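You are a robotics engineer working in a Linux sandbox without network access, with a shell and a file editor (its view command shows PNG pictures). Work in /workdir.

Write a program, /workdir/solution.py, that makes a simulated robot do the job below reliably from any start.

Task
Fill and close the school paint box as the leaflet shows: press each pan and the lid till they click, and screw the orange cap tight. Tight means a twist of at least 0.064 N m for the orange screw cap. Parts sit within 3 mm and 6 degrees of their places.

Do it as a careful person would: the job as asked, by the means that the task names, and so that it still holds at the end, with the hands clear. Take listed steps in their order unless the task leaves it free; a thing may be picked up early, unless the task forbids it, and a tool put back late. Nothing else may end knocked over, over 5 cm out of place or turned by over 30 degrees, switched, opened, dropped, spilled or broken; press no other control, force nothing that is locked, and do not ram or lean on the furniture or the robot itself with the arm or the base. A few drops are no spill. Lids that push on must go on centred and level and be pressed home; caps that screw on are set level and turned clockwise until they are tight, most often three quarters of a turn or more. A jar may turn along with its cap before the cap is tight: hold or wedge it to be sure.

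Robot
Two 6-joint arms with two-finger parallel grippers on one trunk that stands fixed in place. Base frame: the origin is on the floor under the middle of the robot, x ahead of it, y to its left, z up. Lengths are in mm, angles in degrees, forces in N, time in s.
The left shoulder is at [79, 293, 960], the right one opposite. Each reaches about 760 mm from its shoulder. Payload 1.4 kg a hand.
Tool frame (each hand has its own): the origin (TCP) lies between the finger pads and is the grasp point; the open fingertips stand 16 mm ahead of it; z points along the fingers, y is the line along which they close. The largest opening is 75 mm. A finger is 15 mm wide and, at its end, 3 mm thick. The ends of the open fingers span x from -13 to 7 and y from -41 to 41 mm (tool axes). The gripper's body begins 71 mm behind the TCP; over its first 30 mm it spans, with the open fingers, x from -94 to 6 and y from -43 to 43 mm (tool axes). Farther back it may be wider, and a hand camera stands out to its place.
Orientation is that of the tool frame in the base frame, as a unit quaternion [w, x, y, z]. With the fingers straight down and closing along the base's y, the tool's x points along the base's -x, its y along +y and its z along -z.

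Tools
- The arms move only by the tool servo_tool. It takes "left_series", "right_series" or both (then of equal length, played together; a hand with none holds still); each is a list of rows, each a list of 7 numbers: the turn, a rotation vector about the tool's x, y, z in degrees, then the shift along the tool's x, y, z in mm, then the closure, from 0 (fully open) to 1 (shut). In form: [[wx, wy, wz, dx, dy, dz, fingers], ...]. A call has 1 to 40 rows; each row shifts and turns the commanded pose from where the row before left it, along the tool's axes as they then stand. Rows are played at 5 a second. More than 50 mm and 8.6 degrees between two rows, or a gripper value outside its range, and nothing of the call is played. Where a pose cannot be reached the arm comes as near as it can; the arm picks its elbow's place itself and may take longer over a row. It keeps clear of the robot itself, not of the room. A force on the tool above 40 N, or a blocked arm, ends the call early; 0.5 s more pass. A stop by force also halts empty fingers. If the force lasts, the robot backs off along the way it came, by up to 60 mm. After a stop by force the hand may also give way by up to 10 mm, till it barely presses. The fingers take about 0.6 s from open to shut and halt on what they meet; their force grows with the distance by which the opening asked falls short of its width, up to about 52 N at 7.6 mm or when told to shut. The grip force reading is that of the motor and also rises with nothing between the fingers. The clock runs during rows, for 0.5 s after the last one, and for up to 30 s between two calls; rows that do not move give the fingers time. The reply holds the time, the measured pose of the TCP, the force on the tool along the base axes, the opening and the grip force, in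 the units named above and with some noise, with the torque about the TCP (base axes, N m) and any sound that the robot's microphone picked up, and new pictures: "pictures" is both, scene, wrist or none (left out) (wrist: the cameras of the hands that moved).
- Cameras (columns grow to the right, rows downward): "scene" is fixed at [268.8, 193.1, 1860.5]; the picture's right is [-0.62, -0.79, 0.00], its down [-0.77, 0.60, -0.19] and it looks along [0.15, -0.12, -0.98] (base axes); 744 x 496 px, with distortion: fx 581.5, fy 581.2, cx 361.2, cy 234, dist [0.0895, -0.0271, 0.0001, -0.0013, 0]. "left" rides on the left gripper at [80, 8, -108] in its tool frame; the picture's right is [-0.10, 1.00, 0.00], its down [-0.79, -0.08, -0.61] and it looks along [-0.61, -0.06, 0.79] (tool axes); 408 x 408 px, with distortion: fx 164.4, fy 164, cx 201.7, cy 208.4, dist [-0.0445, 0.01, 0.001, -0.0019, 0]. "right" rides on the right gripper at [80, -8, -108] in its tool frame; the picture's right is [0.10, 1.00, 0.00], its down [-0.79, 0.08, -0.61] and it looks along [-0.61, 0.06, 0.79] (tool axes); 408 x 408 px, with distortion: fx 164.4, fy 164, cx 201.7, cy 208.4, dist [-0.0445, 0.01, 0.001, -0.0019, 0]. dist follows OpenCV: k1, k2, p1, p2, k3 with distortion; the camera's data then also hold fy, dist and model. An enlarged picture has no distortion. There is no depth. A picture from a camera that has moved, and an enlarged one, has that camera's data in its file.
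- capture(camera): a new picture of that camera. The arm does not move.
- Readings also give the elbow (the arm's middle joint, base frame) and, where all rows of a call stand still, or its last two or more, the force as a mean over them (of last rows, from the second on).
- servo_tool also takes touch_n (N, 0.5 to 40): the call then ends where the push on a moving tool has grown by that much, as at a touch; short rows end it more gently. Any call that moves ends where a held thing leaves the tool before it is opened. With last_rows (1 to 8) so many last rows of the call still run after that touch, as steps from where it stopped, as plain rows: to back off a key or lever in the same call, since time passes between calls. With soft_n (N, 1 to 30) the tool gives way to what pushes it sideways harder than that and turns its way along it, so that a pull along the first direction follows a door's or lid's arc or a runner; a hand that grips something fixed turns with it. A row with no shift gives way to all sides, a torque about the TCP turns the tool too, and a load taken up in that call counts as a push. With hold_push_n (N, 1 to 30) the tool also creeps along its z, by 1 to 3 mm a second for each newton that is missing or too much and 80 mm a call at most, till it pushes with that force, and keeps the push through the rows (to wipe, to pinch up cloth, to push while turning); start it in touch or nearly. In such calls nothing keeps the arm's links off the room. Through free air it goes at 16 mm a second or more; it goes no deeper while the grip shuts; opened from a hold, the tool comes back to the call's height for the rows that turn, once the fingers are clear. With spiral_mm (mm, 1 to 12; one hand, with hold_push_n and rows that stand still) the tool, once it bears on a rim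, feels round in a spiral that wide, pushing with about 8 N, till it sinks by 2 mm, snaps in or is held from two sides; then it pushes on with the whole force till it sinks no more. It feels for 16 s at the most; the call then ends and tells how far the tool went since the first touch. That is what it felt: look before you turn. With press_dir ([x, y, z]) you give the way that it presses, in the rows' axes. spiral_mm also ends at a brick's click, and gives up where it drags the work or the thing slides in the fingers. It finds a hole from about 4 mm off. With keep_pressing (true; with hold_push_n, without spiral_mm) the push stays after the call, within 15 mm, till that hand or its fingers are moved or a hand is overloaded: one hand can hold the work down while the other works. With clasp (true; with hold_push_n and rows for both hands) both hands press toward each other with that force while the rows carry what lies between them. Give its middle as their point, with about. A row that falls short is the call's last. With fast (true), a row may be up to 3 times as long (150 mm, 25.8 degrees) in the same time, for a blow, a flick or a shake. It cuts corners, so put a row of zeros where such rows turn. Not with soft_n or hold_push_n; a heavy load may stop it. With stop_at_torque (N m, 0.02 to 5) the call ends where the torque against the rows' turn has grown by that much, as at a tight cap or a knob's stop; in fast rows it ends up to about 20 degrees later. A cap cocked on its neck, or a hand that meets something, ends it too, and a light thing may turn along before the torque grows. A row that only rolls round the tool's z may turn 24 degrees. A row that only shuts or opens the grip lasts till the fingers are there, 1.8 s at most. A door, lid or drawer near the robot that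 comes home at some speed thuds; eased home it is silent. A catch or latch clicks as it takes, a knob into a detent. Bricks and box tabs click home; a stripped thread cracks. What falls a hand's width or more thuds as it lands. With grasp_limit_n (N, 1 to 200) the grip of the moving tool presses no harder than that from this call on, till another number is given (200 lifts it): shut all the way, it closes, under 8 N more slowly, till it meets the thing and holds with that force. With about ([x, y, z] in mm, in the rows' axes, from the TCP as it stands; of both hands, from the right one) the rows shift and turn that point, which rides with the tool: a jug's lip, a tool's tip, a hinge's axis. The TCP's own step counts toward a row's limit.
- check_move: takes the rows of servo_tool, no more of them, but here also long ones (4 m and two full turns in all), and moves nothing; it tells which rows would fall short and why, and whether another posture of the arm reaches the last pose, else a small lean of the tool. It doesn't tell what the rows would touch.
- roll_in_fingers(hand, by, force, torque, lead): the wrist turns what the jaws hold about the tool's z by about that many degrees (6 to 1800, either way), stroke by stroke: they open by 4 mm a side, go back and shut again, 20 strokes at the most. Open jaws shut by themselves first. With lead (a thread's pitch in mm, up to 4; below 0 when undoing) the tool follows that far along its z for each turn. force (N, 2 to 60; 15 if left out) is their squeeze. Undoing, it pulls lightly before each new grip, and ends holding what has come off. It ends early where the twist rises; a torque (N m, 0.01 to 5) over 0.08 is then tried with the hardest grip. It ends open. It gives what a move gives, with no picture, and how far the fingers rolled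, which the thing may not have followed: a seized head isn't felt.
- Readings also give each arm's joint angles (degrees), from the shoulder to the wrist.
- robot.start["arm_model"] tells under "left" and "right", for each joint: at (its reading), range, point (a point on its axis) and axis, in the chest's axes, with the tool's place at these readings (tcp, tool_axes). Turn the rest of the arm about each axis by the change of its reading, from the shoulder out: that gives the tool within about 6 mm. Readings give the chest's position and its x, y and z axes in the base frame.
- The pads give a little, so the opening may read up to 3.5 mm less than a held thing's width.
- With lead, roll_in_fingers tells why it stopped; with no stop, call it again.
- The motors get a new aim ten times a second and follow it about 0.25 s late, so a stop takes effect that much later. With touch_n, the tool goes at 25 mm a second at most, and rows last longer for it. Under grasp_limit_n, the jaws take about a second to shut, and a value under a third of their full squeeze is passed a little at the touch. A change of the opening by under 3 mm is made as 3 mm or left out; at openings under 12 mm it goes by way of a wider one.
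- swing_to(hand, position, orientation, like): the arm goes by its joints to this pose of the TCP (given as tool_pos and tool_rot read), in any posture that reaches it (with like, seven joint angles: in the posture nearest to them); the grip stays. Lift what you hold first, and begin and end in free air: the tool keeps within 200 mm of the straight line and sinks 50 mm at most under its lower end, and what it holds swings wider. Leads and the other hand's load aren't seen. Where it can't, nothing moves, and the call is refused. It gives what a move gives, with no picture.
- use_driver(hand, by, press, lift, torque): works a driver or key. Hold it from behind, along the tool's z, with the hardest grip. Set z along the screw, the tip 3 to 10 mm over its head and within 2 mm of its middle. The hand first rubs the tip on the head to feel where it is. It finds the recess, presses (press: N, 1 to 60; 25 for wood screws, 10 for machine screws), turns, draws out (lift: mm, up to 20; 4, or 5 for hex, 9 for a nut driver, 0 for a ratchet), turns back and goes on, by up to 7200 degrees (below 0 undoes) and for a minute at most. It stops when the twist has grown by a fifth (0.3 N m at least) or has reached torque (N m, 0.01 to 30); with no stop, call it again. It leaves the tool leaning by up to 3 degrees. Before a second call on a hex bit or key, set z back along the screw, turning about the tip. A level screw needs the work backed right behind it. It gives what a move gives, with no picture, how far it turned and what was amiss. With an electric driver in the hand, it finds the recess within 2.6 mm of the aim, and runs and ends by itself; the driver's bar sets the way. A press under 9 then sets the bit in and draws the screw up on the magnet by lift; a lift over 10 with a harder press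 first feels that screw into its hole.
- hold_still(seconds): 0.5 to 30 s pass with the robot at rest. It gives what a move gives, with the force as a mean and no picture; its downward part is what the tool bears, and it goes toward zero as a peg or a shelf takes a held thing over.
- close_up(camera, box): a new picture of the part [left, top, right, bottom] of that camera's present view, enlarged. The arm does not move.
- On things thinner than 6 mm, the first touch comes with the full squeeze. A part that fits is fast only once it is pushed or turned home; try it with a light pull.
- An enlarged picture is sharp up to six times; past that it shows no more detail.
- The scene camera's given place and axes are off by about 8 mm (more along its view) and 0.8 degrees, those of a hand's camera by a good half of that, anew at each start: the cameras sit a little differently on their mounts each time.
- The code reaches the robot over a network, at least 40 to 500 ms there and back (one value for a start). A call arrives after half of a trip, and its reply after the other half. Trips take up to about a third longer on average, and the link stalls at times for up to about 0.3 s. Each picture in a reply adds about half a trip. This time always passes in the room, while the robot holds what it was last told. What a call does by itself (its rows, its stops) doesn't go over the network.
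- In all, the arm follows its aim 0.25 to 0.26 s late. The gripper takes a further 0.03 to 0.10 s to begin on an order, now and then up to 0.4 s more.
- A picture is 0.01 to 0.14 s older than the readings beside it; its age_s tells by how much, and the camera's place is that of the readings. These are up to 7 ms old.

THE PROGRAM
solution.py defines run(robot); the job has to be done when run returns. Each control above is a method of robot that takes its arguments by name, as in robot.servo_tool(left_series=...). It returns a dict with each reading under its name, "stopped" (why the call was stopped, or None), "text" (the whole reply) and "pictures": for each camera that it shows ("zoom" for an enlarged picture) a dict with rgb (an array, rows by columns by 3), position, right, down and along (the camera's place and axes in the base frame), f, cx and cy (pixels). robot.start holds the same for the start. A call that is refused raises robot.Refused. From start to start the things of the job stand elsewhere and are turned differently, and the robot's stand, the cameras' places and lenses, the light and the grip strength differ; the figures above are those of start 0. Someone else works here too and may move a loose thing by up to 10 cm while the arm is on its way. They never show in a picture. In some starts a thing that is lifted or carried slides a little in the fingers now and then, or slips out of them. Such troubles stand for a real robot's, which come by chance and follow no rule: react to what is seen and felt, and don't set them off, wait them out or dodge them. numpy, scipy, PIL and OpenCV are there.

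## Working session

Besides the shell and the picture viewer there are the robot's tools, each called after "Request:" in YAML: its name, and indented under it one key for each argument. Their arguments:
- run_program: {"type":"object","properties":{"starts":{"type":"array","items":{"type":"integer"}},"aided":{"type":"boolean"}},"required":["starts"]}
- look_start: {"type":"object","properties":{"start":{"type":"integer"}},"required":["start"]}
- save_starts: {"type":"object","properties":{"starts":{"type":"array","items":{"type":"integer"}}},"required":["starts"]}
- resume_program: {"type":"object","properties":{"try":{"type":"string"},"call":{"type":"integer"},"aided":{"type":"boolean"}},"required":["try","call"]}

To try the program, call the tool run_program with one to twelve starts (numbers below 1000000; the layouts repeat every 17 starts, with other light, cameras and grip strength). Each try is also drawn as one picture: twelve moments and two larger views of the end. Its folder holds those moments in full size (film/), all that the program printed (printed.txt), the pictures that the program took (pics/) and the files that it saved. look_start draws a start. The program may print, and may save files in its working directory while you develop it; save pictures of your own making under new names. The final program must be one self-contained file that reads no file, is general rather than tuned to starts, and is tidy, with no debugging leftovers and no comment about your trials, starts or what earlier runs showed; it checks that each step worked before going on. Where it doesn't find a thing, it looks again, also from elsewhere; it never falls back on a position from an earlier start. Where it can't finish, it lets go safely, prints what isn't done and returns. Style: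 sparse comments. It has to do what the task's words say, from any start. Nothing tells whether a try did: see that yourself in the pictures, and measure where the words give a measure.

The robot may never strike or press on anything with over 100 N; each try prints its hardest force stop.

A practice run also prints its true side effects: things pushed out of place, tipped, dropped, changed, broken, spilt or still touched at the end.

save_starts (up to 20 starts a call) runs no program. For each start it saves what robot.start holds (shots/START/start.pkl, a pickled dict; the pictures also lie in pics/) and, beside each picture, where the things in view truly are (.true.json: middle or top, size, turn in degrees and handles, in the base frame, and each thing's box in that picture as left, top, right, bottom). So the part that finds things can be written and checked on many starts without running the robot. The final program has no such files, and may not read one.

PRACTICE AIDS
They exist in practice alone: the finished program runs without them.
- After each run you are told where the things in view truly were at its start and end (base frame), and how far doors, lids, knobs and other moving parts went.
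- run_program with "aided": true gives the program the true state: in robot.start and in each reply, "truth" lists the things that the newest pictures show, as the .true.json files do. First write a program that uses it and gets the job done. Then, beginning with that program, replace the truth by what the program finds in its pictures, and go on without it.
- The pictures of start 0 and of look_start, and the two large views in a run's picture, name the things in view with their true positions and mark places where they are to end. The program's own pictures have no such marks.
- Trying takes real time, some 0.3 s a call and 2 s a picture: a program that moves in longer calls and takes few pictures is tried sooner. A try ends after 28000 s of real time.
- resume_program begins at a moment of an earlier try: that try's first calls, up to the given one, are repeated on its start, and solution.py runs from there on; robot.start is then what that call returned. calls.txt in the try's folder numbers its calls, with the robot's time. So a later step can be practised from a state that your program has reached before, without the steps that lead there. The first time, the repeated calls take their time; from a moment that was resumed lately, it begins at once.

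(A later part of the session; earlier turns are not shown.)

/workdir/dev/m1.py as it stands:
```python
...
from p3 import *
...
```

```bash
cd /workdir && cat src/58_plan.py src/60_bench.py
```

```text
# ---------------------------------------------------------------- planning transfers

TRANSFER = 3.5  # the cost of picking a part up once more
# place: the part's pose; grasp: the tool's pose in its frame; hold: its pose in tool axes once it is pinched.
Pick = collections.namedtuple("Pick", "cost arm place grasp hold width")


def slant(tools):
    """The cost of fitting a part in with the hand leaning, when the camera sees the box at a flat angle."""
    return (np.arccos(np.clip(-tools[..., 2, 2], -1, 1)) / (30 * DEG)) ** 3


def free_spots(terrain, shape, near, most=14):
    """Places on the board with room to put a part down, beginning with those nearest to a point."""
    room = int(norm(np.sort(shape.half)[1:])) + 7
    spots = grid(BOARD[0] + room, BOARD[1] - room, 0, 6.0).reshape(-1, 3)
    spots = spots[terrain.widened(room).at(spots) < 1]
    spots, kept = spots[np.argsort(norm(spots - near))], []
    while len(spots) and len(kept) < most:
        kept.append(spots[0])
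        spots = spots[norm(spots - spots[0]) > 35 + 4 * len(kept)]
    return np.reshape(kept, (-1, 3))


class Plan:
    """The cheapest chain of transfers that takes a part to its goal.

    On the way the part may be put down on the board, to be turned over or taken up by the other hand.
    togo holds the cost that remains from each free spot and way of resting there.
    """

    def __init__(self, arms, terrain, shape, goal):
        self.arms, self.shape, self.grasps = arms, shape, grasps_of(shape)
        self.terrain, self.roomy, self.goals = terrain, terrain.widened(3), goal @ pose(shape.turns)
        self.spots = free_spots(terrain, shape, apply(inv(arms[0].cal.box), [(430, 0, 752)])[0])
        grasps, turns = self.grasps, facing(YAWS[:, None], TILTS)
        tools = self.goals[:, None] @ grasps.tools
        self.finish = np.array([(strain(arm, tools, grasps.widths, terrain, (1, 7), 2) + slant(tools)).min(0) for arm in arms])
        tools = pose(turns, self.spots[:, None, None] + 16 * Z - turns @ NIP)
        hands = np.array([strain(arm, tools, grasps.widths.max(), self.roomy, (10, 16), 6) for arm in arms], np.float32)
        stances = hands[..., grasps.tilt] + grasps.stance_costs
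        self.togo = np.full((len(self.spots), len(RESTS)), np.inf, np.float32)
        for _ in range(4):
            self.onward = self.best_for_grasps((stances + self.togo[:, grasps.rests]).min((1, 2), initial=np.inf))
            held = np.minimum(self.finish, self.onward) + grasps.costs + TRANSFER
            taken = (stances[..., grasps.level] + held[:, None, None, grasps.grasp[grasps.level]]).min(0)
            for togo, costs in zip(self.togo, taken):
                np.minimum.at(togo, grasps.rests[:, grasps.level].ravel(), costs.ravel().astype(np.float32))

    def best_for_grasps(self, costs):
        best = np.full(self.finish.shape, np.inf)
        for row, values in zip(best, costs):
            np.minimum.at(row, self.grasps.grasp, values.astype(float))
        return best

    def first_grasp(self, place, direct=True, shun=()):
        """The best way to pick the part up. Where it is hard to get at, the hand may come in a little askew."""
        grasps, places, options = self.grasps, place @ pose(self.shape.turns), []
        square = places[:, None] @ grasps.tools
        later = (np.minimum(self.finish, self.onward) if direct else self.onward) + grasps.costs
        for twist, lean in itertools.product((0, -5, 5, -10, 10), (0, -2.5, 2.5)):
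            turns = rot(Z, twist * DEG) @ square[..., :3, :3] @ rot(Y, lean * DEG)
            tools = pose(turns, square[..., :3, 3] + (square[..., :3, :3] - turns) @ NIP)
            now = np.array([strain(arm, tools, grasps.widths, self.roomy, (0, 7, 14)) for arm in self.arms])
            costs = now + later[:, None] + abs(twist) / 8
            for arm, failed in shun:
                costs[self.arms.index(arm)] += 0.5 + 2.5 * np.exp(-(norm(turns - failed[:3, :3]).max(-1) / 0.4) ** 2)
            best = side, turn, k = np.unravel_index(costs.argmin(), costs.shape)
            options.append(Pick(costs[best], self.arms[side], places[turn], inv(places[turn]) @ tools[turn, k],
                                inv(grasps.tools[k]), grasps.widths[k]))
            if len(options) == 1 and now[best] < 3.5 and np.isfinite(costs[best]):
                break
        pick = min(options, key=lambda option: option.cost)
        if not np.isfinite(pick.cost):
            raise Failure(f"no hand can take the {self.shape.name} to its place")
        return pick

    def to_goal(self, arm, hold, width):
        """The cost of taking the held part to its goal, and its pose there."""
        tools = self.goals @ inv(hold)
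        costs = strain(arm, pose(None, Z) @ tools, width, self.terrain, (0, 7), -3) + slant(tools)
        return costs.min(), self.goals[costs.argmin()]

    def to_spot(self, part):
        """The cost of going on by way of the board, and the held part's pose as it is put down there."""
        arm, hold, width = part.holder, part.hold, part.width
        closing = hold[1, :3]
        turns = RESTS[:, None] @ rot(closing, np.arange(-45, 46, TURN_STEP) * DEG)
        face, fall, _ = settling(self.shape, turns[..., 2, :])
        rest, lean = np.nonzero((face == np.arange(len(RESTS))[:, None] % 6) & np.isfinite(fall) & (abs(turns @ closing)[..., 2] < 0.3))
        turns = turns[rest, lean]
        heights = -(turns[:, 2] @ np.concatenate(self.shape.hulls).T).min(1)
        places = pose(turns, self.spots[:, None] + heights[:, None] * Z)
        costs = strain(arm, places @ inv(hold), width, self.roomy, (0, 10, 16), 2) + fall[rest, lean]
        costs += np.minimum(self.togo[:, self.grasps.kinds[rest]], 99)
        if not np.isfinite(costs).any():
            return np.inf, part.pose
        return costs.min(), places[np.unravel_index(costs.argmin(), costs.shape)]


# ---------------------------------------------------------------- the bench and what is on it

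IN_FRONT = (500.0, 40.0, 752.0)  # the middle of the table area in which the box is looked for


class Part:
    """A loose part: where it lies, or which arm holds it and how, and the colours seen of its paint."""

    def __init__(self, shape, place):
        self.shape, self.pose = shape, place
        self.holder, self.width, self.home, self.paints = None, 0.0, False, []
        self.hold, self.first_hold, self.taken_hold, self.views = None, None, None, []

    @property
    def spot(self):
        return self.pose[:3, 3]

    @property
    def shortfall(self):
        """How much narrower than the part the opening of the hand that holds it is."""
        return self.width * (1 - self.shape.squash) - self.holder.opening

    def cover(self, terrain):
        for hull in self.shape.hulls:
            terrain.add(apply(self.pose, hull))

    def unlikeness(self, other):
        return norm(np.median(self.paints, 0) - np.median(other.paints, 0)) if self.paints and other.paints else 0.3

    def note_paint(self, view, place):
        paint = paint_seen(view, place) if self.shape is PAN else None
        if paint is not None:
            self.paints.append(paint)


class Bench:
    """Both arms, and what is known of the things in front of them."""

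    def __init__(self, robot):
        self.robot, self.parts = robot, []
        self.arms = [Arm(robot, hand, pose(None, IN_FRONT)) for hand in HANDS]
        self.fixed = furniture(pose(None, IN_FRONT))
        self.surveyed = False

    def terrain(self, without=None):
        terrain = self.fixed.copy()
        for part in self.parts:
            if part is not without and part.holder is None:
                part.cover(terrain)
        return terrain

    def airspace(self):
        """The terrain with room to spare, raised everywhere while the place of some part is unknown."""
        terrain = self.terrain().widened(10)
        return Terrain(np.maximum(terrain.height, 30 if self.surveyed else 60)) if self.missing() else terrain

    def held(self):
        return next((part for part in self.parts if part.holder), None)

    def clicks(self):
        return sum(arm.clicks for arm in self.arms)

    def missing(self):
        have = collections.Counter(part.shape for part in self.parts)
        return list((collections.Counter(step.shape for step in STEPS) - have).elements())

    def park(self, arm):
        side = SIDE[arm.hand]
        if not arm.parked:
            arm.travel(inv(arm.cal.box) @ pose(facing(side * 50, 10), (245, side * 520, 930)), self.airspace(), opening=OPEN)
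        arm.parked = True

    def use(self, arm):
        for other in self.arms:
            if other is not arm:
                self.park(other)
        arm.parked = False
        return arm

    def nearest_arm(self, point):
        return self.arms[int(apply(self.arms[0].cal.box, [point])[0, 1] < 0)]

    def go_and_see(self, arm, point, distance, earlier=()):
        """Takes the arm to where it sees the point, steeply and unlike the earlier lines of sight."""
        terrain, options = self.airspace(), []
        for scale, slant in itertools.product((1, 1.3, 1.7), (20, 5)):
            tools, sight, cost = arm.vantages(point, scale * distance, terrain, slant)
            cost += 3 * (1 + sight[:, 2]) + 1.2 * (scale - 1) + (slant < 20) * 0.1
            for before in earlier:
                cost += 2 * np.exp(-(norm(sight - before) / 0.4) ** 2)
            options += zip(cost, tools, sight)
        if not options:
            raise Failure("there is no place to look from")
        _, tool, sight = min(options, key=lambda option: option[0])
        with contextlib.suppress(Setback):
            self.use(arm).travel(tool, terrain, opening=OPEN)
        return sight

    def landmarks(self, view):
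        """The edges of the box and of the pans that have clicked into it, as far as no part hides them."""
        pans = [part for part in self.parts if part.home and part.shape is PAN]
        frames = BOX_EDGES
        for pan in pans:
            frames = frames[(abs(frames.points - pan.spot)[:, :2] > np.divide(PAN_SLOT, 2) + 0.5).any(1)]
        cakes = [PAN.edges(view, pan.pose).placed(pan.pose) for pan in pans]
        edges = Edges.join([frames] + [cake[cake.points[:, 2] > 17.5][::2] for cake in cakes])
        for part in self.parts:
            place = view.tool @ part.hold if part.holder is view.arm else part.pose
            if norm(place[:2, 3]) < 220:
                edges = edges[~part.shape.hides(place, view.eye, edges.points + 0.7 * unit(view.eye - edges.points))]
        return edges

    def sight_box(self, arm, middle=None, radius=0.0, learn=True):
        """A picture of the box, with the camera's pose corrected by it if view.sure.

        A picture of just a part of it also pins the arm's calibration there.
        """
        view = arm.look(corners((-62, -110, 10), (62, 110, 10)), 5) if middle is None else arm.look(middle, radius)
        view.sure = arm.find_box(view, self.landmarks(view), learn)
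        if view.sure and middle is not None:
            arm.cal.pin(view.q, view.cam)
        return view

    def landmarks_seen(self, view):
        """Those landmarks that show in a view, and those that should but do not."""
        edges, _, _, strength = find_steps(view, self.landmarks(view), 0.7)
        return edges[strength > 3.5 * view.grain], edges[strength <= 3.5 * view.grain]

    def covered_spots(self, view):
        """Points in the box where something unknown hides the landmarks, each with a score."""
        lost = self.landmarks_seen(view)[1].points
        near = norm(lost[:, None] - lost) < 18
        return [(some.sum() / 30, view.on_plane(view.pixels(lost[some].mean(0))[0], 20)) for some in near]

    def locate_box(self):
        earlier = []
        for arm, shift in zip(self.arms * 3, (0, 0, 150, -150, 300, -300)):
            earlier.append(self.go_and_see(arm, shift * Y, 380, earlier))
            wide = arm.look(shift * Y, 260)
            for guess in box_guesses(wide, 200 + abs(shift), 3.0):
                close = arm.look(apply(guess, corners((-62, -110, 10), (62, 110, 10))), 25)
                fit = Fit(lambda *_: BOX_EDGES, [close], guess, sigmas(15, 4), (10, 8, 6, 4, 2, 1, 1))
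                if fit.share > 0.75 and fit.support > 100:
                    box = pose(None, IN_FRONT + fit.pose[:3, 3] * (1, 1, 0))
                    for each in self.arms:
                        each.cal.box = box
                    self.fixed = furniture(box)
                    return
        raise Failure("the box was not found")

    def start_up(self):
        for arm in self.arms:
            self.park(arm)
            arm.find_fingers()
        self.locate_box()
        for arm in self.arms:
            earlier = []
            for distance in (260, 200, 380, 200, 260):
                earlier.append(self.go_and_see(arm, 0 * X, distance, earlier))
                self.sight_box(arm)
            if len(arm.cal.sightings) < 3:
                raise Failure(f"the {arm.hand} camera does not make out the box")

    def views_of(self, point, distance, radius, count=2):
        """Pictures of a point from several sides. In the box, its landmarks are masked out."""
        arm, earlier, views = self.nearest_arm(point), [], []
        for _ in range(count):
            earlier.append(self.go_and_see(arm, point, distance, earlier))
            pinned = over_box(point) and self.sight_box(arm, point, 110).sure
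            views.append(arm.look(point, radius))
            if pinned:
                marks = self.landmarks_seen(views[-1])[0]
                for spot, along in zip(marks.points, marks.along):
                    views[-1].block([spot - 2 * along, spot + 2 * along], 0.2)
        return views

    def add(self, shape, views, fit):
        """Takes a part into the list, unless it is there already."""
        if any(norm(part.spot - fit.pose[:3, 3]) < 12 for part in self.parts):
            return
        part = Part(shape, fit.pose)
        for k, view in enumerate(views):
            part.note_paint(view, fit.seen_by(view, k))
        if shape not in self.missing():
            twins = [other for other in self.parts if other.shape is shape and not other.home]
            if not twins:
                return
            self.parts.remove(min(twins, key=part.unlikeness))
        self.parts.append(part)

    def inspect(self, point):
        views = self.views_of(point, 210, 42)
        found = identify(views, point)
        if found:
            self.add(found[0], views, found[1])

    def explained(self, point):
        """Whether a known part accounts for edges around this point."""
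        return any((abs(apply(inv(part.pose), [point])[0]) < part.shape.half + 9 * (not part.home)).all() for part in self.parts)

    def scan(self, points, least=0.35, earlier=()):
        """Looks at the table around these points, and inspects what it finds there until no part is missing."""
        tiles, spots = [], []
        for point in points:
            arm = self.nearest_arm(point)
            self.go_and_see(arm, point, 300, earlier)
            view = self.sight_box(arm) if norm(point) < 300 else None
            if view and view.sure and norm(point) < 120 and self.surveyed:
                spots += self.covered_spots(view)
            tiles.append((arm.look(point, 125), point))
        for view, _ in tiles:
            view.cam = view.arm.cal.camera(view.q)
        for shape in STREAKS:
            streaks = [streak(view, point, 150, *STREAKS[shape][:2]) for view, point in tiles if shape in self.missing()]
            for length, place in sorted(streaks, key=lambda found: -found[0])[:3]:
                if length and shape in self.missing():
                    radius = norm(shape.half) + 15
                    views = self.views_of(place[:3, 3], 2 * radius, radius)
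                    fit = fit_long(shape, views, place[:3, 3])
                    if fit and fit.share > 0.55:
                        self.add(shape, views, fit)
        spots += [(score * (0.6 if point[0] < -232 else 1), point) for view, middle in tiles
                  for score, point in enclosed_spots(view, middle, 150) if -260 < point[0] < 165 and not over_box(point, 12)]
        queue = []
        for score, point in sorted(spots, key=lambda spot: -spot[0]):
            if score > least and not self.explained(point) and all(norm(point - other) > 24 for other in queue):
                queue.append(point)
        count = len(self.missing())
        for point in sorted(queue[:count], key=lambda p: p[1]) + queue[count:count + 8]:
            if any(shape in SKETCHES for shape in self.missing()) and not self.explained(point):
                self.inspect(point)

    def survey(self):
        """Searches the whole table, each time from other places, until all parts are found."""
        for shift, least, earlier in ((0, 0.35, ()), (75, 0.25, [-Z]), (-40, 0.2, [unit(X - Z)])):
            if self.missing():
                rows = [y + shift for y in (380, 230, 80, -80, -230, -380)] + [-455] * (shift > 0)
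                self.scan([np.array([x, y, 0.0]) for y in rows for x in (-145, 40)], least, earlier)
        if self.missing():
            raise Failure("not found: " + ", ".join(shape.name for shape in self.missing()))
        self.surveyed = True

    def look_in_box(self, part):
        """Measures the pose of a part that is in the box about where it was thought to be. Returns whether it is."""
        shape, terrain, radius = part.shape, self.terrain(part), norm(part.shape.half) + 18
        views, model = self.views_of(part.spot, max(210, 2 * radius), radius, 3), unhidden(shape, terrain)
        fit = seat_fit(shape, terrain, views, part.pose)
        if fit.share < 0.8:
            starts = [track(shape, view, part.pose, sigmas(3, 5), axis, model).pose for view in views for axis in (X, Y, Z)]
            fit = max((Fit(model, views, start, sigmas(4, 8), (4, 3, 2, 1, 0.7), slack=0.3) for start in [part.pose] + starts),
                      key=lambda each: each.merit)
        found = fit.share > (0.4 if shape is LID else 0.6)
        part.pose = fit.pose if found else part.pose
        return found

    def look_again(self, part):
        """Finds a part anew that is not, or may not be, as it was last seen."""
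        point = part.spot * (1, 1, 0) + (18 if over_box(part.spot) else 6) * Z
        if over_box(point) and part in self.parts and self.look_in_box(part):
            return
        self.parts = [other for other in self.parts if other is not part]
        if part.shape in SKETCHES:
            self.inspect(point)
        for offsets in ([0 * X], [90 * Y, -90 * Y]):
            if self.missing():
                self.scan([point * (1, 1, 0) + offset for offset in offsets])
        self.survey()

    def part_for(self, step):
        """The part that a step asks for. Pans are told apart by matching all their colours at once."""
        parts = [part for part in self.parts if part.shape is step.shape and not part.home]
        if step.shape is not PAN:
            return parts[0]
        names = list(PAINTS)[-len(parts):]
        costs = [[norm(np.median(part.paints, 0) - PAINTS[name]) ** 2 if part.paints else 0 for part in parts] for name in names]
        return parts[linear_sum_assignment(costs)[1][0]]
```

```bash
cd /workdir && cat src/70_job.py; cat dev/dbg.py; cat dev/build.py
```

```text
# ---------------------------------------------------------------- the job

HOVER = 3.0  # how far above the rim of its place a part is lined up
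PUSHES = (7, 13, 16, 19, 22, 25)
THREAD = 3.0  # how far the cap sinks as it is screwed down
TAPS = [0.62 * np.sqrt(k) * rot(Z, 2.4 * k) @ X for k in (0, *range(18))]  # where it is aimed on each further try


def widest_opening(tool, width, terrain, gaps):
    """The widest of the openings, each a gap more than the width, at which the fingers meet nothing new."""
    room = [terrain.clearance(apply(tool, hand_points(width + extra))) for extra in (0, *gaps)]
    fitting = itertools.takewhile(lambda k: room[k + 1] > min(room[0] - 1, 0), range(len(gaps)))
    return min(width + gaps[max(fitting, default=0)], OPEN)


def is_in_place(place, step):
    shape, miss = step.shape, place[:3, 3] - step.goal[:3, 3]
    if shape in (CAP, BRUSH):
        angle = np.arccos(min(place[:3, 2] @ step.goal[:3, 2], 1))
    else:
        angle = angle_between(place[:3, :3], step.goal[:3, :3], shape.turns)
    return norm(miss[:2]) < 3 and -5 < miss[2] < 2.5 and angle < min(6 * DEG, 3 / shape.half.max())


class Job:
    def __init__(self, robot):
        self.bench, self.done, self.clicks = Bench(robot), [], 0

    @property
    def clicked(self):
        return self.bench.clicks() > self.clicks

    def carry_out(self):
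        self.bench.start_up()
        self.bench.survey()
        for step in STEPS:
            if step.shape is LID:
                self.review()
            self.fit_in(step)
            self.done.append(step)

    def review(self):
        """Makes sure that the parts which merely lie in their places have stayed there."""
        for step in STEPS:
            if step.shape in (BRUSH, ERASER, DABBER):
                part = next(part for part in self.bench.parts if part.shape is step.shape)
                arm = self.bench.nearest_arm(part.spot)
                self.bench.go_and_see(arm, part.spot, 230)
                if self.seat_seen(arm, part, step.goal).share < 0.8:
                    part.home = False
                    self.fit_in(step, part)

    def fit_in(self, step, doubted=None):
        """Moves the step's part, one transfer at a time, until it is home."""
        bench, part, failed, poked = self.bench, doubted, [], False
        self.clicks = bench.clicks()
        for _ in range(16):
            try:
                if doubted:
                    self.recover(part, step)
                part, doubted = part if self.clicked and part else bench.held() or bench.part_for(step), None
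                if self.clicked and step.shape in CLICKING and not part.holder:
                    part.pose, part.home = step.goal, True
                elif part.holder or poked or not is_in_place(part.pose, step):
                    poked = False
                    self.transfer(part, step, failed)
                elif step.shape in CLICKING:
                    poked = True
                    self.poke(part, step)
                elif step.shape is CAP:
                    self.tighten(part, step)
                else:
                    part.pose, part.home = step.goal, True
                if part.home:
                    return
            except Setback:
                doubted = part
        raise Failure(f"the {step.name} does not go in")

    def transfer(self, part, step, failed):
        """Takes a part to its goal, or else to a spot on the board from which that is easier."""
        plan = self.plan_for(part, step)
        if not part.holder and not self.take(part, plan, step, failed):
            return
        direct, goal = plan.to_goal(part.holder, part.hold, part.width)
        known = part is self.bench.part_for(step) and (part.shape is not PAN or part.paints)
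        if not (known and direct <= min(plan.to_spot(part)[0], 99) and self.insert(part, plan, step, goal)):
            self.put_down(part, plan)

    def plan_for(self, part, step):
        for arm in self.bench.arms:
            arm.cal.unpin()
        return Plan(self.bench.arms, self.bench.terrain(part), part.shape, step.goal)

    def recover(self, part, step):
        """Gets the hands into free air, and finds out where the part is."""
        seated = self.clicked and step.shape in CLICKING
        if part.holder and (seated or part.shortfall > 6):
            part.pose, part.holder = part.holder.tool @ part.hold, None
        for arm in self.bench.arms:
            if not arm.parked:
                if part.holder is not arm and arm.asked == 0:
                    arm.let_go(min(max(arm.opening + 6, 20), OPEN))
                arm.slide(raised(arm.tool, 35), pace=12, may_stop=True)
        if not part.holder and not seated:
            self.bench.look_again(part)

    def find(self, arm, part, place, first=False):
        """The pose in which the arm's camera sees a part that is expected about a place, at its last known height."""
        ray = place[:3, 3] - arm.cal.camera(arm.q)[:3, 3]
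        place, spread = moved(place, ray * (part.spot[2] - place[2, 3]) / ray[2]), sigmas((4, 4, 2), (2, 2, 5))
        model = unhidden(part.shape, self.bench.terrain(part)) if over_box(part.spot) else None
        view = arm.look(apply(place, part.shape.corners), 12 if first else 6)
        fit = track(part.shape, view, place, spread, Z, model)
        if first and fit.share < 0.65:
            view = arm.look(apply(place, part.shape.corners), 30)
            fit = max(fit, track(part.shape, view, place, 1.5 * spread, Z, model, 25), key=lambda each: each.share)
        stranger = Part(part.shape, fit.pose)
        stranger.note_paint(view, fit.pose)
        if fit.share < (0.35 if part.shape is LID else 0.5) or (norm(gap(place, fit.pose)[:3]) > 10 and part.unlikeness(stranger) > 0.3):
            raise Setback("the part is not where it was")
        part.paints += stranger.paints
        return fit.pose

    def take(self, part, plan, step, failed):
        """Picks a part up. Returns False if, seen from close by, it lies so that another grasp is needed."""
        _, arm, expected, grasp, hold, part.width = plan.first_grasp(part.pose, part.shape is not PAN or bool(part.paints), failed)
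        failed.append((arm, expected @ grasp))
        opening = widest_opening(expected @ grasp, part.width, plan.roomy, (7, 10, 14))
        self.bench.use(arm).travel(backed(expected @ grasp, 32), self.bench.airspace(), opening=opening)
        if over_box(part.spot):
            self.bench.sight_box(arm, part.spot, 110)
        place = self.find(arm, part, expected, True)
        if norm(gap(expected, place)[3:]) > 12 * DEG or arm.room(place @ grasp)[1] < -4:
            part.pose = place
            return False
        for height in (12, 0, 0):
            if norm(gap(arm.tool, place @ grasp)[:3]) < 1.2:
                break
            arm.slide(backed(place @ grasp, height), pace=10 if height else 4)
            arm.settle(1.0)
            place = self.find(arm, part, place)
        arm.grip(0, grasp_limit_n=step.grip)
        part.pose, part.holder, part.views = place, arm, []
        if abs(part.shortfall - 1.5) > 4.5:
            part.holder = None
            arm.let_go(opening)
            raise Setback("the fingers missed the part")
        part.hold = part.first_hold = part.taken_hold = moved(hold, gap(hold, inv(arm.tool) @ place) * (1, 0, 1, 0, 1, 0))
        arm.slide(raised(arm.cal.tool(arm.goal), 30), pace=12)
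        self.check_hold(part)
        failed.pop()
        return True

    def check_hold(self, part):
        """Measures how the part sits between the fingers, from all pictures since it last slid.

        The pictures tell little of its distance, so it is taken to slide only as its weight pulls it.
        """
        arm, model = part.holder, unhidden(part.shape, self.bench.terrain(), True)
        if part.shortfall > 6:
            raise Setback("the part has slipped out")
        view = arm.look(apply(arm.tool @ part.hold, part.shape.corners), 7)
        view.cam, view.frame = arm.cal.mount(), view.tool
        across = np.r_[np.cross(Y, unit(part.hold[:3, 3] - view.eye)), 0, 0, 0]
        spread = np.diag(sigmas(0.4, (0.7, 2.5, 0.7)) ** 2) + np.outer(across, across)
        steady = Fit(model, [view], part.hold, spread, (1.5, 1, 0.7))
        if steady.share < 0.8:
            up = np.r_[view.tool[2, :3] * (1, 0, 1), 0, 0, 0]
            loose = spread + 16 * np.outer(up, up) + np.diag(sigmas(0, (0, 8, 0)) ** 2)
            slid = track(part.shape, view, part.hold, loose, Y, model)
            if slid.share > 0.6 and slid.merit > steady.merit + 0.2 * steady.count and gap(part.taken_hold, slid.pose) @ up < 3:
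                part.hold, part.first_hold, part.views = slid.pose, slid.pose, []
        part.views = part.views[-3:] + [view]
        part.hold = Fit(model, part.views, part.hold, spread, (1.5, 1, 0.7), part.first_hold).pose

    def bring(self, part, place):
        carried = apply(part.hold, part.shape.rim)
        part.holder.travel(place @ inv(part.hold), self.bench.airspace(), carried, above=20)
        self.check_hold(part)

    def release(self, part, terrain, gaps):
        """Lets go and rises in stages, opening wider as the room allows, so that nothing is lifted along."""
        arm = part.holder
        part.pose, part.holder = arm.tool @ part.hold, None
        arm.let_go(widest_opening(arm.tool, part.width, terrain, gaps))
        for height in (5, 7, 20):
            wedged = arm.opening > arm.asked + 1.5
            wider = widest_opening(arm.tool, part.width, terrain, (*gaps, 20))
            arm.rise(height, opening=max(wider, arm.opening + 4 if wedged else arm.asked))

    def put_down(self, part, plan):
        arm = part.holder
        arm.cal.unpin()
        place = plan.to_spot(part)[1]
        self.bring(part, raised(place, 24))
        arm.slide(raised(place, 3) @ inv(part.hold), pace=6)
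        arm.touch_down()
        self.release(part, plan.roomy, (7, 10, 16))
        part.pose = raised(part.pose, place[2, 3] - part.spot[2])
        if np.sort(abs(part.pose[2, :3]))[1] > 0.12:
            self.bench.look_again(part)

    def offset(self, part, place):
        """The step from where the held part is seen to be to the given pose."""
        self.check_hold(part)
        view = self.bench.sight_box(part.holder, place[:3, 3], max(75, norm(part.shape.half)), False)
        miss = gap(view.tool @ part.hold, place)
        if norm(miss[:3]) > 25:
            raise Setback("the part is far off its place")
        return miss

    def insert(self, part, plan, step, goal):
        """Sets the held part into its place, presses it if it has to click, and lets go. Returns whether it went in."""
        arm, aims = part.holder, iter(TAPS)
        self.bring(part, raised(goal, 28))
        if not any(self.bench.sight_box(arm, goal[:3, 3], radius).sure for radius in (110, 170)):
            return False
        for _ in range(3):
            if not np.isfinite(plan.to_goal(arm, part.hold, part.width)[0]):
                break
            self.line_up(part, raised(goal, step.depth + HOVER))
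            if self.feel_in(part, goal, step.depth, itertools.islice(aims, 6)):
                if part.shape in CLICKING and not self.clicked:
                    arm.press(goal[:3, 3], PUSHES[:-1])
                self.release(part, plan.terrain, (3.5, 5, 7, 10))
                part.pose = goal
                if part.shape not in CLICKING and self.seat_seen(arm, part, goal).share < 0.85:
                    raise Setback("the part may not be in its place")
                return True
            arm.slide(raised(arm.tool, step.depth + 12), pace=6)
            self.check_hold(part)
        return False

    def line_up(self, part, place):
        arm = part.holder
        arm.slide(raised(place, 10) @ inv(part.hold), raised(place, -2) @ inv(part.hold), pace=2.5)
        for _ in range(4):
            miss = self.offset(part, place)
            if abs(miss[:2]).max() < 0.6 and abs(miss[2]) < 2 and abs(miss[3:]).max() * norm(part.shape.half) < 0.8:
                break
            arm.nudge(0.8 * carry_over(place[:3, 3], arm.tool[:3, 3]) @ miss)
            arm.dip(8)

    def feel_in(self, part, goal, depth, aims):
        """Sets the part down lightly, again and again and aiming anew each time, until it sinks past the rim."""
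        arm, floor = part.holder, -0.55 * depth
        arm.dip(0, HOVER + depth + 3)
        for aim in (*aims, None):
            miss = self.offset(part, goal)
            if self.clicked or (miss[2] > floor and norm(miss[:2]) < 3):
                return True
            if aim is None or norm(miss[:2]) > 8:
                return False
            floor = min(floor, max(miss[2], -depth - 2) + 0.6 * depth)
            # The part rests on the rim, so its height shows how far off its distance from the camera is.
            sight = unit(goal[:3, 3] - arm.cal.camera(arm.q)[:3, 3])
            miss[:3] += aim - sight * np.clip(miss[2] + depth, -1.5, 1.5) * sight[2] / (sight[2] ** 2 + 0.4)
            arm.nudge(0.8 * carry_over(goal[:3, 3], arm.tool[:3, 3]) @ (miss * (1, 1, 0, 0, 0, 1)))
            arm.dip(depth + 10)

    def seat_seen(self, arm, part, place):
        """The fit of a part to a place in the box, as the arm's camera sees it from where it is."""
        self.bench.sight_box(arm, place[:3, 3], max(75, norm(part.shape.half)), False)
        return seat_fit(part.shape, self.bench.terrain(part), [arm.look(apply(place, part.shape.corners), 8)], place)

    def poke(self, part, step):
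        """Presses a part that lies in its place home, with the shut fingertips."""
        arms, terrain = self.bench.arms, self.bench.terrain().widened(3)
        top = np.r_[step.goal[:2, 3], terrain.at(part.spot)]
        turns = facing(YAWS[:, None], TILTS[TILTS >= 0]).reshape(-1, 3, 3)
        tools = pose(turns, top + 6 * Z - turns @ (3, 0, TIP))
        costs = np.array([strain(arm, tools, 0, terrain, (0, 0), 2) + slant(tools) + arm.parked for arm in arms])
        side, k = np.unravel_index(costs.argmin(), costs.shape)
        if not np.isfinite(costs[side, k]):
            return
        arm = self.bench.use(arms[side])
        arm.travel(raised(tools[k], 15), self.bench.airspace(), opening=0)
        self.bench.sight_box(arm, top, 110)
        arm.slide(tools[k], pace=4)
        arm.settle()
        arm.touch_down()
        arm.press(top, PUSHES)
        arm.slide(raised(arm.tool, 30), pace=10)
        arm.grip(OPEN)
        if not self.clicked:
            raise Setback("the part does not click")

    def stroke_for(self, cap, spot):
        """The arm and the tool poses, in clockwise order, with which the cap can be turned farthest at a time."""
        grasps, terrain, options = grasps_of(CAP), self.bench.terrain(cap).widened(1), []
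        angles = -np.arange(48) * TURN_STEP * DEG
        tools = pose(rot(Z, angles), spot)[:, None] @ grasps.tools
        for arm in self.bench.arms:
            costs = strain(arm, tools, grasps.widths, terrain, (0, 9, 12), 2) + grasps.costs
            worst = costs
            for length in range(1, 19):
                worst = np.maximum(worst, np.roll(costs, -length, 0))
                first, grasp = np.unravel_index(worst.argmin(), worst.shape)
                options.append((worst.min() + 16 / length, arm, np.roll(tools[:, grasp], -first, 0)[:length + 1]))
        cost, arm, stroke = min(options, key=lambda option: option[0])
        if not np.isfinite(cost):
            raise Failure("no hand can turn the cap")
        return arm, pose(None, -spot) @ stroke

    def tighten(self, cap, step):
        """Turns the cap stroke by stroke, with a light push, until it has sunk and twice resists the turn."""
        arm, stroke = self.stroke_for(cap, step.goal[:3, 3] - THREAD * Z)
        opening, halfway, stops = 2 * CAP.half[0] + 9, raised(step.goal, -THREAD / 2), 0
        self.bench.use(arm).travel(raised(step.goal, 25) @ stroke[0], self.bench.airspace(), opening=opening)
        for _ in range(24):
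            fit = self.seat_seen(arm, cap, halfway)
            if fit.share < 0.6:
                raise Setback("the cap is not on its neck")
            cap.pose = pose(None, fit.pose[:3, 3])
            if stops > 1 and cap.spot[2] < halfway[2, 3] + 0.3:
                arm.rise(32)
                cap.home = True
                return
            arm.slide(cap.pose @ stroke[0], pace=6)
            arm.settle()
            arm.grip(0, grasp_limit_n=20)
            start, commands = arm.tool, []
            for arm.goal in arm.cal.joints(cap.pose @ stroke)[0]:
                commands.append(arm.goal + arm.trim + arm.load(-3 * Z, cap.spot))
            arm.play(commands[:1] * 2)
            stop = arm.play(commands[1:] + commands[-1:] * 2, may_stop=True, stop_at_torque=0.16)
            stops = stops + 1 if stop and "torque" in stop else 0
            back = stroke[:max(round(-gap(start, arm.tool)[5] / (TURN_STEP * DEG)), 1)][::-1]
            arm.let_go(opening)
            arm.follow(arm.cal.joints(cap.pose @ back)[0])
        raise Failure("the cap does not get tight")

    def stand_clear(self):
        """Puts down whatever is still held, and takes the arms away."""
        troubles, part = (Failure, Setback, self.bench.robot.Refused), self.bench.held()
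        if part:
            with contextlib.suppress(*troubles):
                self.put_down(part, self.plan_for(part, STEPS[len(self.done)]))
        for arm in self.bench.arms:
            if arm.asked == 0:
                with contextlib.suppress(*troubles):
                    arm.touch_down()
                    arm.let_go(min(arm.opening + 8, OPEN))
            with contextlib.suppress(*troubles):
                self.bench.park(arm)


def run(robot):
    job = Job(robot)
    try:
        job.carry_out()
    except (Failure, Setback, robot.Refused) as reason:
        print(f"Stopped: {reason}. Not done:", ", ".join(step.name for step in STEPS[len(job.done):]))
    job.stand_clear()
import pickle,time,inspect as _insp,traceback
np.set_printoptions(precision=1,suppress=True,linewidth=200)
LOG=[]; OUT=open('trace.txt','w',buffering=1); JOB=[None]; CALLS=[0]; BRIEF=[]
def dg(s): return np.r_[s[:3],s[3:]/DEG]
def now(): return max(a.reply['time'] for a in JOB[0].bench.arms) if JOB[0] else 0
def P(*a): print(f'[{now():.0f}|{len(LOG)-1}]',*a,file=OUT)
def B(*a): P('**',*a); BRIEF.append(f'[{now():.0f}] '+' '.join(map(str,a)))
def tl(T): return round(np.arccos(np.clip(-T[2,2],-1,1))/DEG)
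def wrap(owner,name,before=None,after=None):
    f=getattr(owner,name) if not isinstance(owner,dict) else owner[name]
    def g(*a,**k):
        if before: before(*a,**k)
        r=f(*a,**k)
        if after: after(r,*a,**k)
        return r
    if isinstance(owner,dict): owner[name]=g
    else: setattr(owner,name,g)
def callers():
    f=_insp.currentframe(); o=[]
    while f:
        if f.f_code.co_name not in('g','callers','<lambda>','_look','_play','_sb'): o.append(f.f_code.co_name)
        f=f.f_back
    return o
def _v(r,self,pic,cam): self.jpg=cv2.imencode('.jpg',pic['rgb'][...,::-1],[1,95,cv2.IMWRITE_JPEG_SAMPLING_FACTOR,cv2.IMWRITE_JPEG_SAMPLING_FACTOR_444])[1]
wrap(View,'__init__',after=_v)
def _look(v,self,*a,**k):
    v.log=dict(tag='<'.join(callers()[:2]),jpg=v.jpg,bgr=True,f=v.f,centre=v.centre,cam=v.cam,tool=v.tool,opening=v.opening,hand=self.hand,q=v.q,time=self.reply['time'],truth=self.truth); LOG.append(v.log)
wrap(Arm,'look',after=_look)
def _track(f,shape,v,place,*a,**k):
    if 'check_hold' in v.log['tag']: P('   slid?',round(f.share,2),f.count,dg(gap(place,f.pose))); return
    v.log.update(uv=v.pixels(shape.edges(v,f.pose).placed(f.pose).points)[0].astype('f4'),share=f.share,shape=shape.name,start=place,pose=f.pose,fcam=v.cam)
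    P('   track',v.log['tag'],round(f.share,2),f.count,dg(gap(place,f.pose)),'open',v.opening)
wrap(globals(),'track',after=_track)
def _ch0(s,part,*a): part.was=part.hold
def _ch(r,s,part,*a):
    v=part.views[-1]; m=unhidden(part.shape,s.bench.terrain(),True); f=Fit(m,[v],part.hold,sigmas(.001,.001),(.7,))
    v.log.update(uv=v.pixels(m(v,part.hold).placed(part.hold).points)[0].astype('f4'),share=f.share,shape=part.shape.name,start=part.was,pose=part.hold,first=part.first_hold,fcam=v.cam)
    P('   hold',v.log['tag'][11:],round(f.share,2),f.count,len(part.views),dg(gap(part.was,part.hold)),'open',v.opening)
wrap(Job,'check_hold',before=_ch0,after=_ch)
TRUTH={}
def _listen(r,s,reply):
    for t in reply.get('truth') or []: TRUTH[t['name']]=t
    s.truth=reply.get('truth')
wrap(Arm,'listen',after=_listen)
def _box(ok,self,v,edges,learn=True):
    v.log.update(uv=v.pixels(edges.points)[0].astype('f4'),share=v.fit.share,ok=ok,learn=learn,fcam=v.cam,info=v.fit.info)
    P('   box',self.hand[0],ok,round(v.fit.share,2),v.fit.count,dg(gap(np.eye(4),v.fit.pose)))
wrap(Arm,'find_box',after=_box)
def _seat(f,shape,terrain,views,place):
    for v in views: v.log.update(uv=v.pixels(unhidden(shape,terrain)(v,f.pose).placed(f.pose).points)[0].astype('f4'),share=f.share,shape=shape.name,start=place,pose=f.pose,fcam=v.cam)
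    P('   seat',shape.name,len(views),round(f.share,2),f.count,dg(gap(place,f.pose)))
wrap(globals(),'seat_fit',after=_seat)
wrap(Bench,'look_in_box',after=lambda r,s,part:P('  in_box',r,part.spot,part.pose[2,:3]*100))
wrap(Job,'poke',before=lambda s,part,step:B(' poke',step.name))
def _id(r,views,point):
    for k,v in enumerate(views):
        v.log.update(spot=point)
        if r: T=r[1].seen_by(v,k); v.log.update(uv=v.pixels(r[0].edges(v,T).placed(T).points)[0].astype('f4'),share=r[1].share,shape=r[0].name,pose=r[1].pose)
    P('  identify',point,r and (r[0].name,round(r[1].share,2),r[1].pose[:3,3],180-tl(r[1].pose)))
wrap(globals(),'identify',after=_id)
def _note(r,self,reply):
    ex=[l[:110] for l in reply['text'].split('\n') if l and not l.startswith(('time','left_','right_','chest','left joints','right joints'))]
    if JOB[0] and (reply.get('stopped') or any('heard' in e or 'reach' in e for e in ex)): (P if all('snap' in e or 'torque' in e for e in ex) else B)('  !!',self.hand,callers()[2:5],ex)
wrap(Arm,'note',after=_note)
def FM(a): return np.array(a.reply[a.hand+'_wrist_force']),np.array(a.reply[a.hand+'_moment'])*100
wrap(Job,'__init__',after=lambda r,s,robot:JOB.__setitem__(0,s))
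STEP=[0]
wrap(Job,'fit_in',before=lambda s,step,*a:(STEP.__setitem__(0,step.name),P('=====',step.name,'cpu',round(time.process_time()))))
wrap(Plan,'first_grasp',after=lambda r,s,place,*a:P('plan',r.arm.hand,'at',place[:3,3],'w',r.width,'tilt',tl(r.place@r.grasp),'cost',round(r.cost,1),'g',r.grasp[:3,3],'askew',round(norm(log(r.hold@r.grasp))/DEG),'margin',round(r.arm.room(r.place@r.grasp)[1])))
wrap(Job,'take',after=lambda r,s,part,*a:B('replan') if not r else P(' taken',part.holder.opening,'paint',part.paints and (np.median(part.paints,0)*100).round()))
wrap(Job,'bring',before=lambda s,part,place:P(' bring',callers()[0],place[:3,3],'tilt',tl(place@inv(part.hold)),'up',place[2,:3]))
wrap(Job,'insert',after=lambda r,s,part,plan,step,goal:(P if r else B)(' inserted',step.name,r,dg(gap(goal,part.pose))))
def _off(r,s,part,place,*a,**k):
    LOG[-1].update(part=moved(place,-r),hold=part.hold,vtool=LOG[-1].get('fcam',LOG[-1]['cam'])@inv(part.holder.cal.mount()),step=STEP[0]); P('  offset',callers()[1],dg(r),'F',FM(part.holder)[0])
wrap(Job,'offset',after=_off)
wrap(Arm,'press',after=lambda r,a,*x:P('  pressed clicks',a.clicks,*FM(a)))
wrap(Arm,'let_go',before=lambda a,o:P('  let_go',o,*FM(a),'at',a.tool[:3,3],'yaw',round(np.arctan2(-a.tool[0,1],a.tool[1,1])/DEG),'w',a.opening))
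wrap(Bench,'look_again',before=lambda s,part:P(' look_again',part.shape.name,part.spot))
wrap(Bench,'scan',before=lambda s,pts,*a:P(' scan',len(pts),[x.name for x in s.missing()]))
wrap(Job,'stroke_for',after=lambda r,s,cap,*a:P(' stroke',r[0].hand,len(r[1]),tl(r[1][0]),r[1][0][:3,3]))
def _sb(self,*a): Exception.__init__(self,*a); B('SETBACK',STEP[0],str(a[0])[:60],*callers()[1:4])
Setback.__init__=_sb
def save(**kw): pickle.dump(LOG,open('log.pkl','wb'))
_run=run
def run(robot):
    try: _run(robot)
    except Exception: B(traceback.format_exc()[-700:])
    finally:
        save(); print('\n'.join(BRIEF[:8])); print('done',len(JOB[0].done),'cpu',round(time.process_time()),'clicks',sum(a.clicks for a in JOB[0].bench.arms))
def _sv(r,b):
    if not hasattr(b,'dumped'):
        b.dumped=1; pickle.dump(dict(parts=[(p.shape.name,p.pose,p.paints) for p in b.parts],cal=[(a.cal.box,a.cal.seat,a.cal.values) for a in b.arms]),open('parts.pkl','wb'))
wrap(Bench,'survey',after=_sv)
import glob,sys
s=''.join(open(f).read() for f in sorted(glob.glob('/workdir/src/[0-9]*.py')))
for f in sys.argv[1:]: s+='\n\n'+open(f).read()
open('/workdir/solution.py','w').write(s); compile(s,'solution.py','exec'); print(len(s.split('\n')),'lines')
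```

```bash
cd /workdir && cat dev/m1.py; echo ------; cat dev/z9.py; echo ------; cat dev/p4.py; echo -----; cat dev/ed.py; echo ----; cat dev/lib.py; echo ---; cat dev/z8.py; ls runs | tail -30; free -m
```

```text
import resource,tracemalloc
print('start',rss())
from p3 import *
print('import',rss())
b=setup('027_start51'); print('setup',rss())
tracemalloc.start()
def pk(tag):
    c,p=tracemalloc.get_traced_memory(); print(tag,'cur',c>>20,'peak',p>>20,rss()); tracemalloc.reset_peak()
for sh in SKETCHES: orientations_of(SKETCHES[sh]); pk('ori '+sh.name)
L=load('runs/027_start52/log.pkl'); pk('log')
l=[x for x in L if 'spot' in x][:2]; del L; vs=[lview(x) for x in l]; pk('views')
identify(vs,l[0]['spot']); pk('identify'); del vs
for s in STEPS[11:]:
    p=b.part_for(s) if s.shape is not PAN else b.parts[[q.shape for q in b.parts].index(PAN)]
    grasps_of(s.shape); pk('grasps '+s.name+str((len(grasps_of(s.shape).tools),len(grasps_of(s.shape).grasp))))
    plan=Plan(b.arms,b.terrain(p),s.shape,s.goal); pk(' plan')
    k=plan.first_grasp(p.pose); pk(' first')
    p.holder,p.hold,p.width=k.arm,k.hold,k.width; plan.to_spot(p); p.holder=None; pk(' spot')
------
from lib import *
class R:
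    Refused=KeyError
    def __init__(s): s.start=load('shots/4/start.pkl')
r=R(); j=Job(r); a=j.bench.arms[0]
def servo(**k):
    rows=np.array(k['left_series']); assert len(rows)<=40 and norm(rows[:,3:6]).max()<50
    for w in rows: r.T=r.T@pose(exp(w[:3]*DEG),w[3:6])
    x,y,z,w=Rotation.from_matrix(r.T[:3,:3]).as_quat(); return dict(r.start,left_tool_pos=r.T[:3,3],left_tool_rot=[w,x,y,z],stopped=None,text='')
r.T=a.read; r.servo_tool=servo; r.swing_to=lambda **k:dict(r.start,stopped=None,text='')
a.travel(pose(facing(0,0),(0,0,50)),j.bench.airspace()); print(a.tool[:3,3]); a.dip(8); a.dip(0,11); print(a.tool[:3,3]); a.cal.pin(a.q,moved(a.cal.camera(a.q),(3,0,0,0,.02,0))); print(a.tool[:3,3],a.cal.joints(a.tool)[0]-a.q)
a.touch_down(); print(a.tool[:3,3],a.press(0*X,(7,13)),a.room(a.tool)[1])
p=Part(PAN,pose(None,(-100,-200,7.5))); j.bench.parts=[p]; t=time.time(); pl=j.plan_for(p,STEPS[0]); print(time.time()-t,pl.first_grasp(p.pose,True,[(a,a.tool)]).cost,is_in_place(p.pose,STEPS[0]),[is_in_place(s.goal,s) for s in STEPS[11:]])
------
from p3 import *
from multiprocessing import Pool
def work(run):
    b=setup(run); out=f'{run} {b.arms[0].cal.box[:2,3].round()}: '; n=0; t0=time.time()
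    for s in STEPS:
        p=b.part_for(s); sh=p.shape; out+=f'| {s.name[:3]} '
        for step in range(5):
            plan=Plan(b.arms,b.terrain(p),sh,s.goal); n+=1
            try: k=plan.first_grasp(p.pose)
            except Failure: out+='FAIL '; break
            a,H=k.arm,k.hold; c1,T1=plan.to_goal(a,H,k.width); p.holder,p.hold,p.width=a,H,k.width; c2,T2=plan.to_spot(p); p.holder=None
            sk=round(norm(log(H@k.grasp))/DEG); out+=f'{a.hand[0]}{k.width:.0f}:{tilt(k.place@k.grasp)}{f"~{sk}" if sk else ""}>'
            if c1<=c2: out+=f'G{tilt(T1@inv(H))}({k.cost:.0f}) '; break
            out+=f'{tilt(T2@inv(H))}({k.cost:.0f}) '; f=settling(sh,T2[2,:3])[0]; R=RESTS[f::6]; R=R[np.einsum('ij,rij->r',T2[:3,:3],R).argmax()]; p.pose=pose(R,(*T2[:2,3],sh.half[f%3]))
        p.pose,p.home=s.goal,True
    return out+f' n={n} t={time.time()-t0:.0f}'
if __name__=='__main__':
    with Pool(2) as pool:
        for o in pool.imap(work,sys.argv[1:]): print(o)
-----
def sub(f,a,b,n=1):
    f='/workdir/'+f; s=open(f).read(); assert s.count(a)>=1,(f,a); open(f,'w').write(s.replace(a,b) if n==0 else s.replace(a,b,n))
def cut(f,a,b,new):
    f='/workdir/'+f; s=open(f).read(); i=s.index(a); j=s.index(b,i) if b else len(s); open(f,'w').write(s[:i]+new+s[j:])
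----
import pickle,glob,sys,time,os
sys.path.insert(0,'/workdir/dev')
from mont import *
exec(compile(''.join(open(f).read() for f in sorted(glob.glob('/workdir/src/[0-9]*.py'))),'/workdir/dev/_all.py','exec'))
open('/workdir/dev/_all.py','w').write(''.join(open(f).read() for f in sorted(glob.glob('/workdir/src/[0-9]*.py'))))
np.set_printoptions(precision=2,suppress=True,linewidth=200)
def rtool(r,h):
    q=r[h+'_tool_rot']; return pose(Rotation.from_quat([*q[1:],q[0]]).as_matrix(),r[h+'_tool_pos'])
def pcam(p):
    return pose(Rotation.from_matrix(np.array([p['right'],p['down'],p['along']]).T).as_matrix(),p['position'])
def load(p): return pickle.load(open(p,'rb'))
def draw(view,edges,scale=2,col=(255,0,0),im=None,g=.7):
    if im is None:
        im=gam(view.rgb.clip(0,255),g); im[view.clear<.5]=(im[view.clear<.5]*.7+[0,30,0]).astype('u1')
        im=cv2.resize(im,None,fx=scale,fy=scale,interpolation=cv2.INTER_CUBIC)
    if edges is not None:
      pts=edges.points if hasattr(edges,'points') else edges
      for u in view.pixels(pts)[0]:
        if abs(u).max()<5000: cv2.circle(im,tuple((((u+.5)*scale-.5)*16).round().astype(int).tolist()),16,col,-1,cv2.LINE_AA,4)
    return im
def dg(s): return np.r_[s[:3],s[3:]/DEG]
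def lview(l,block=True):
    if 'rgb' not in l: l['rgb']=cv2.imdecode(l['jpg'],1)[...,::-1 if l.get('bgr') else 1].copy()
    v=View(dict(rgb=l['rgb'],f=l['f'],cx=l['centre'][0]+.5,cy=l['centre'][1]+.5),l['cam']); v.tool=l['tool']; v.opening=l['opening']; v.raw=l['rgb']
    if block: v.block_fingers(l['tool'],l['opening'])
    return v
---
def carry_out(self):
    self.bench.start_up(); self.bench.survey()
    for step in STEPS[:3]+STEPS[12:]:
        try: self.fit_in(step); self.done.append(step)
        except Failure as e:
            B('FAILED',step.name,e)
            p=self.bench.held()
            if p: self.put_down(p,self.plan_for(p,step))
Job.carry_out=carry_out
023_start2
023_start4
023_start9
024_start2
024_start4
025_start17
025_start18
025_start2
025_start21
025_start22
025_start24
025_start27
025_start29
025_start30
025_start31
025_start32
025_start37
026_start31
027_start51
027_start52
027_start54
027_start55
027_start58
027_start61
027_start62
027_start63
027_start64
027_start65
027_start66
027_start67
               total        used        free      shared  buff/cache   available
Mem:            3984         389        3326          13         512        3594
Swap:              0           0           0
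```

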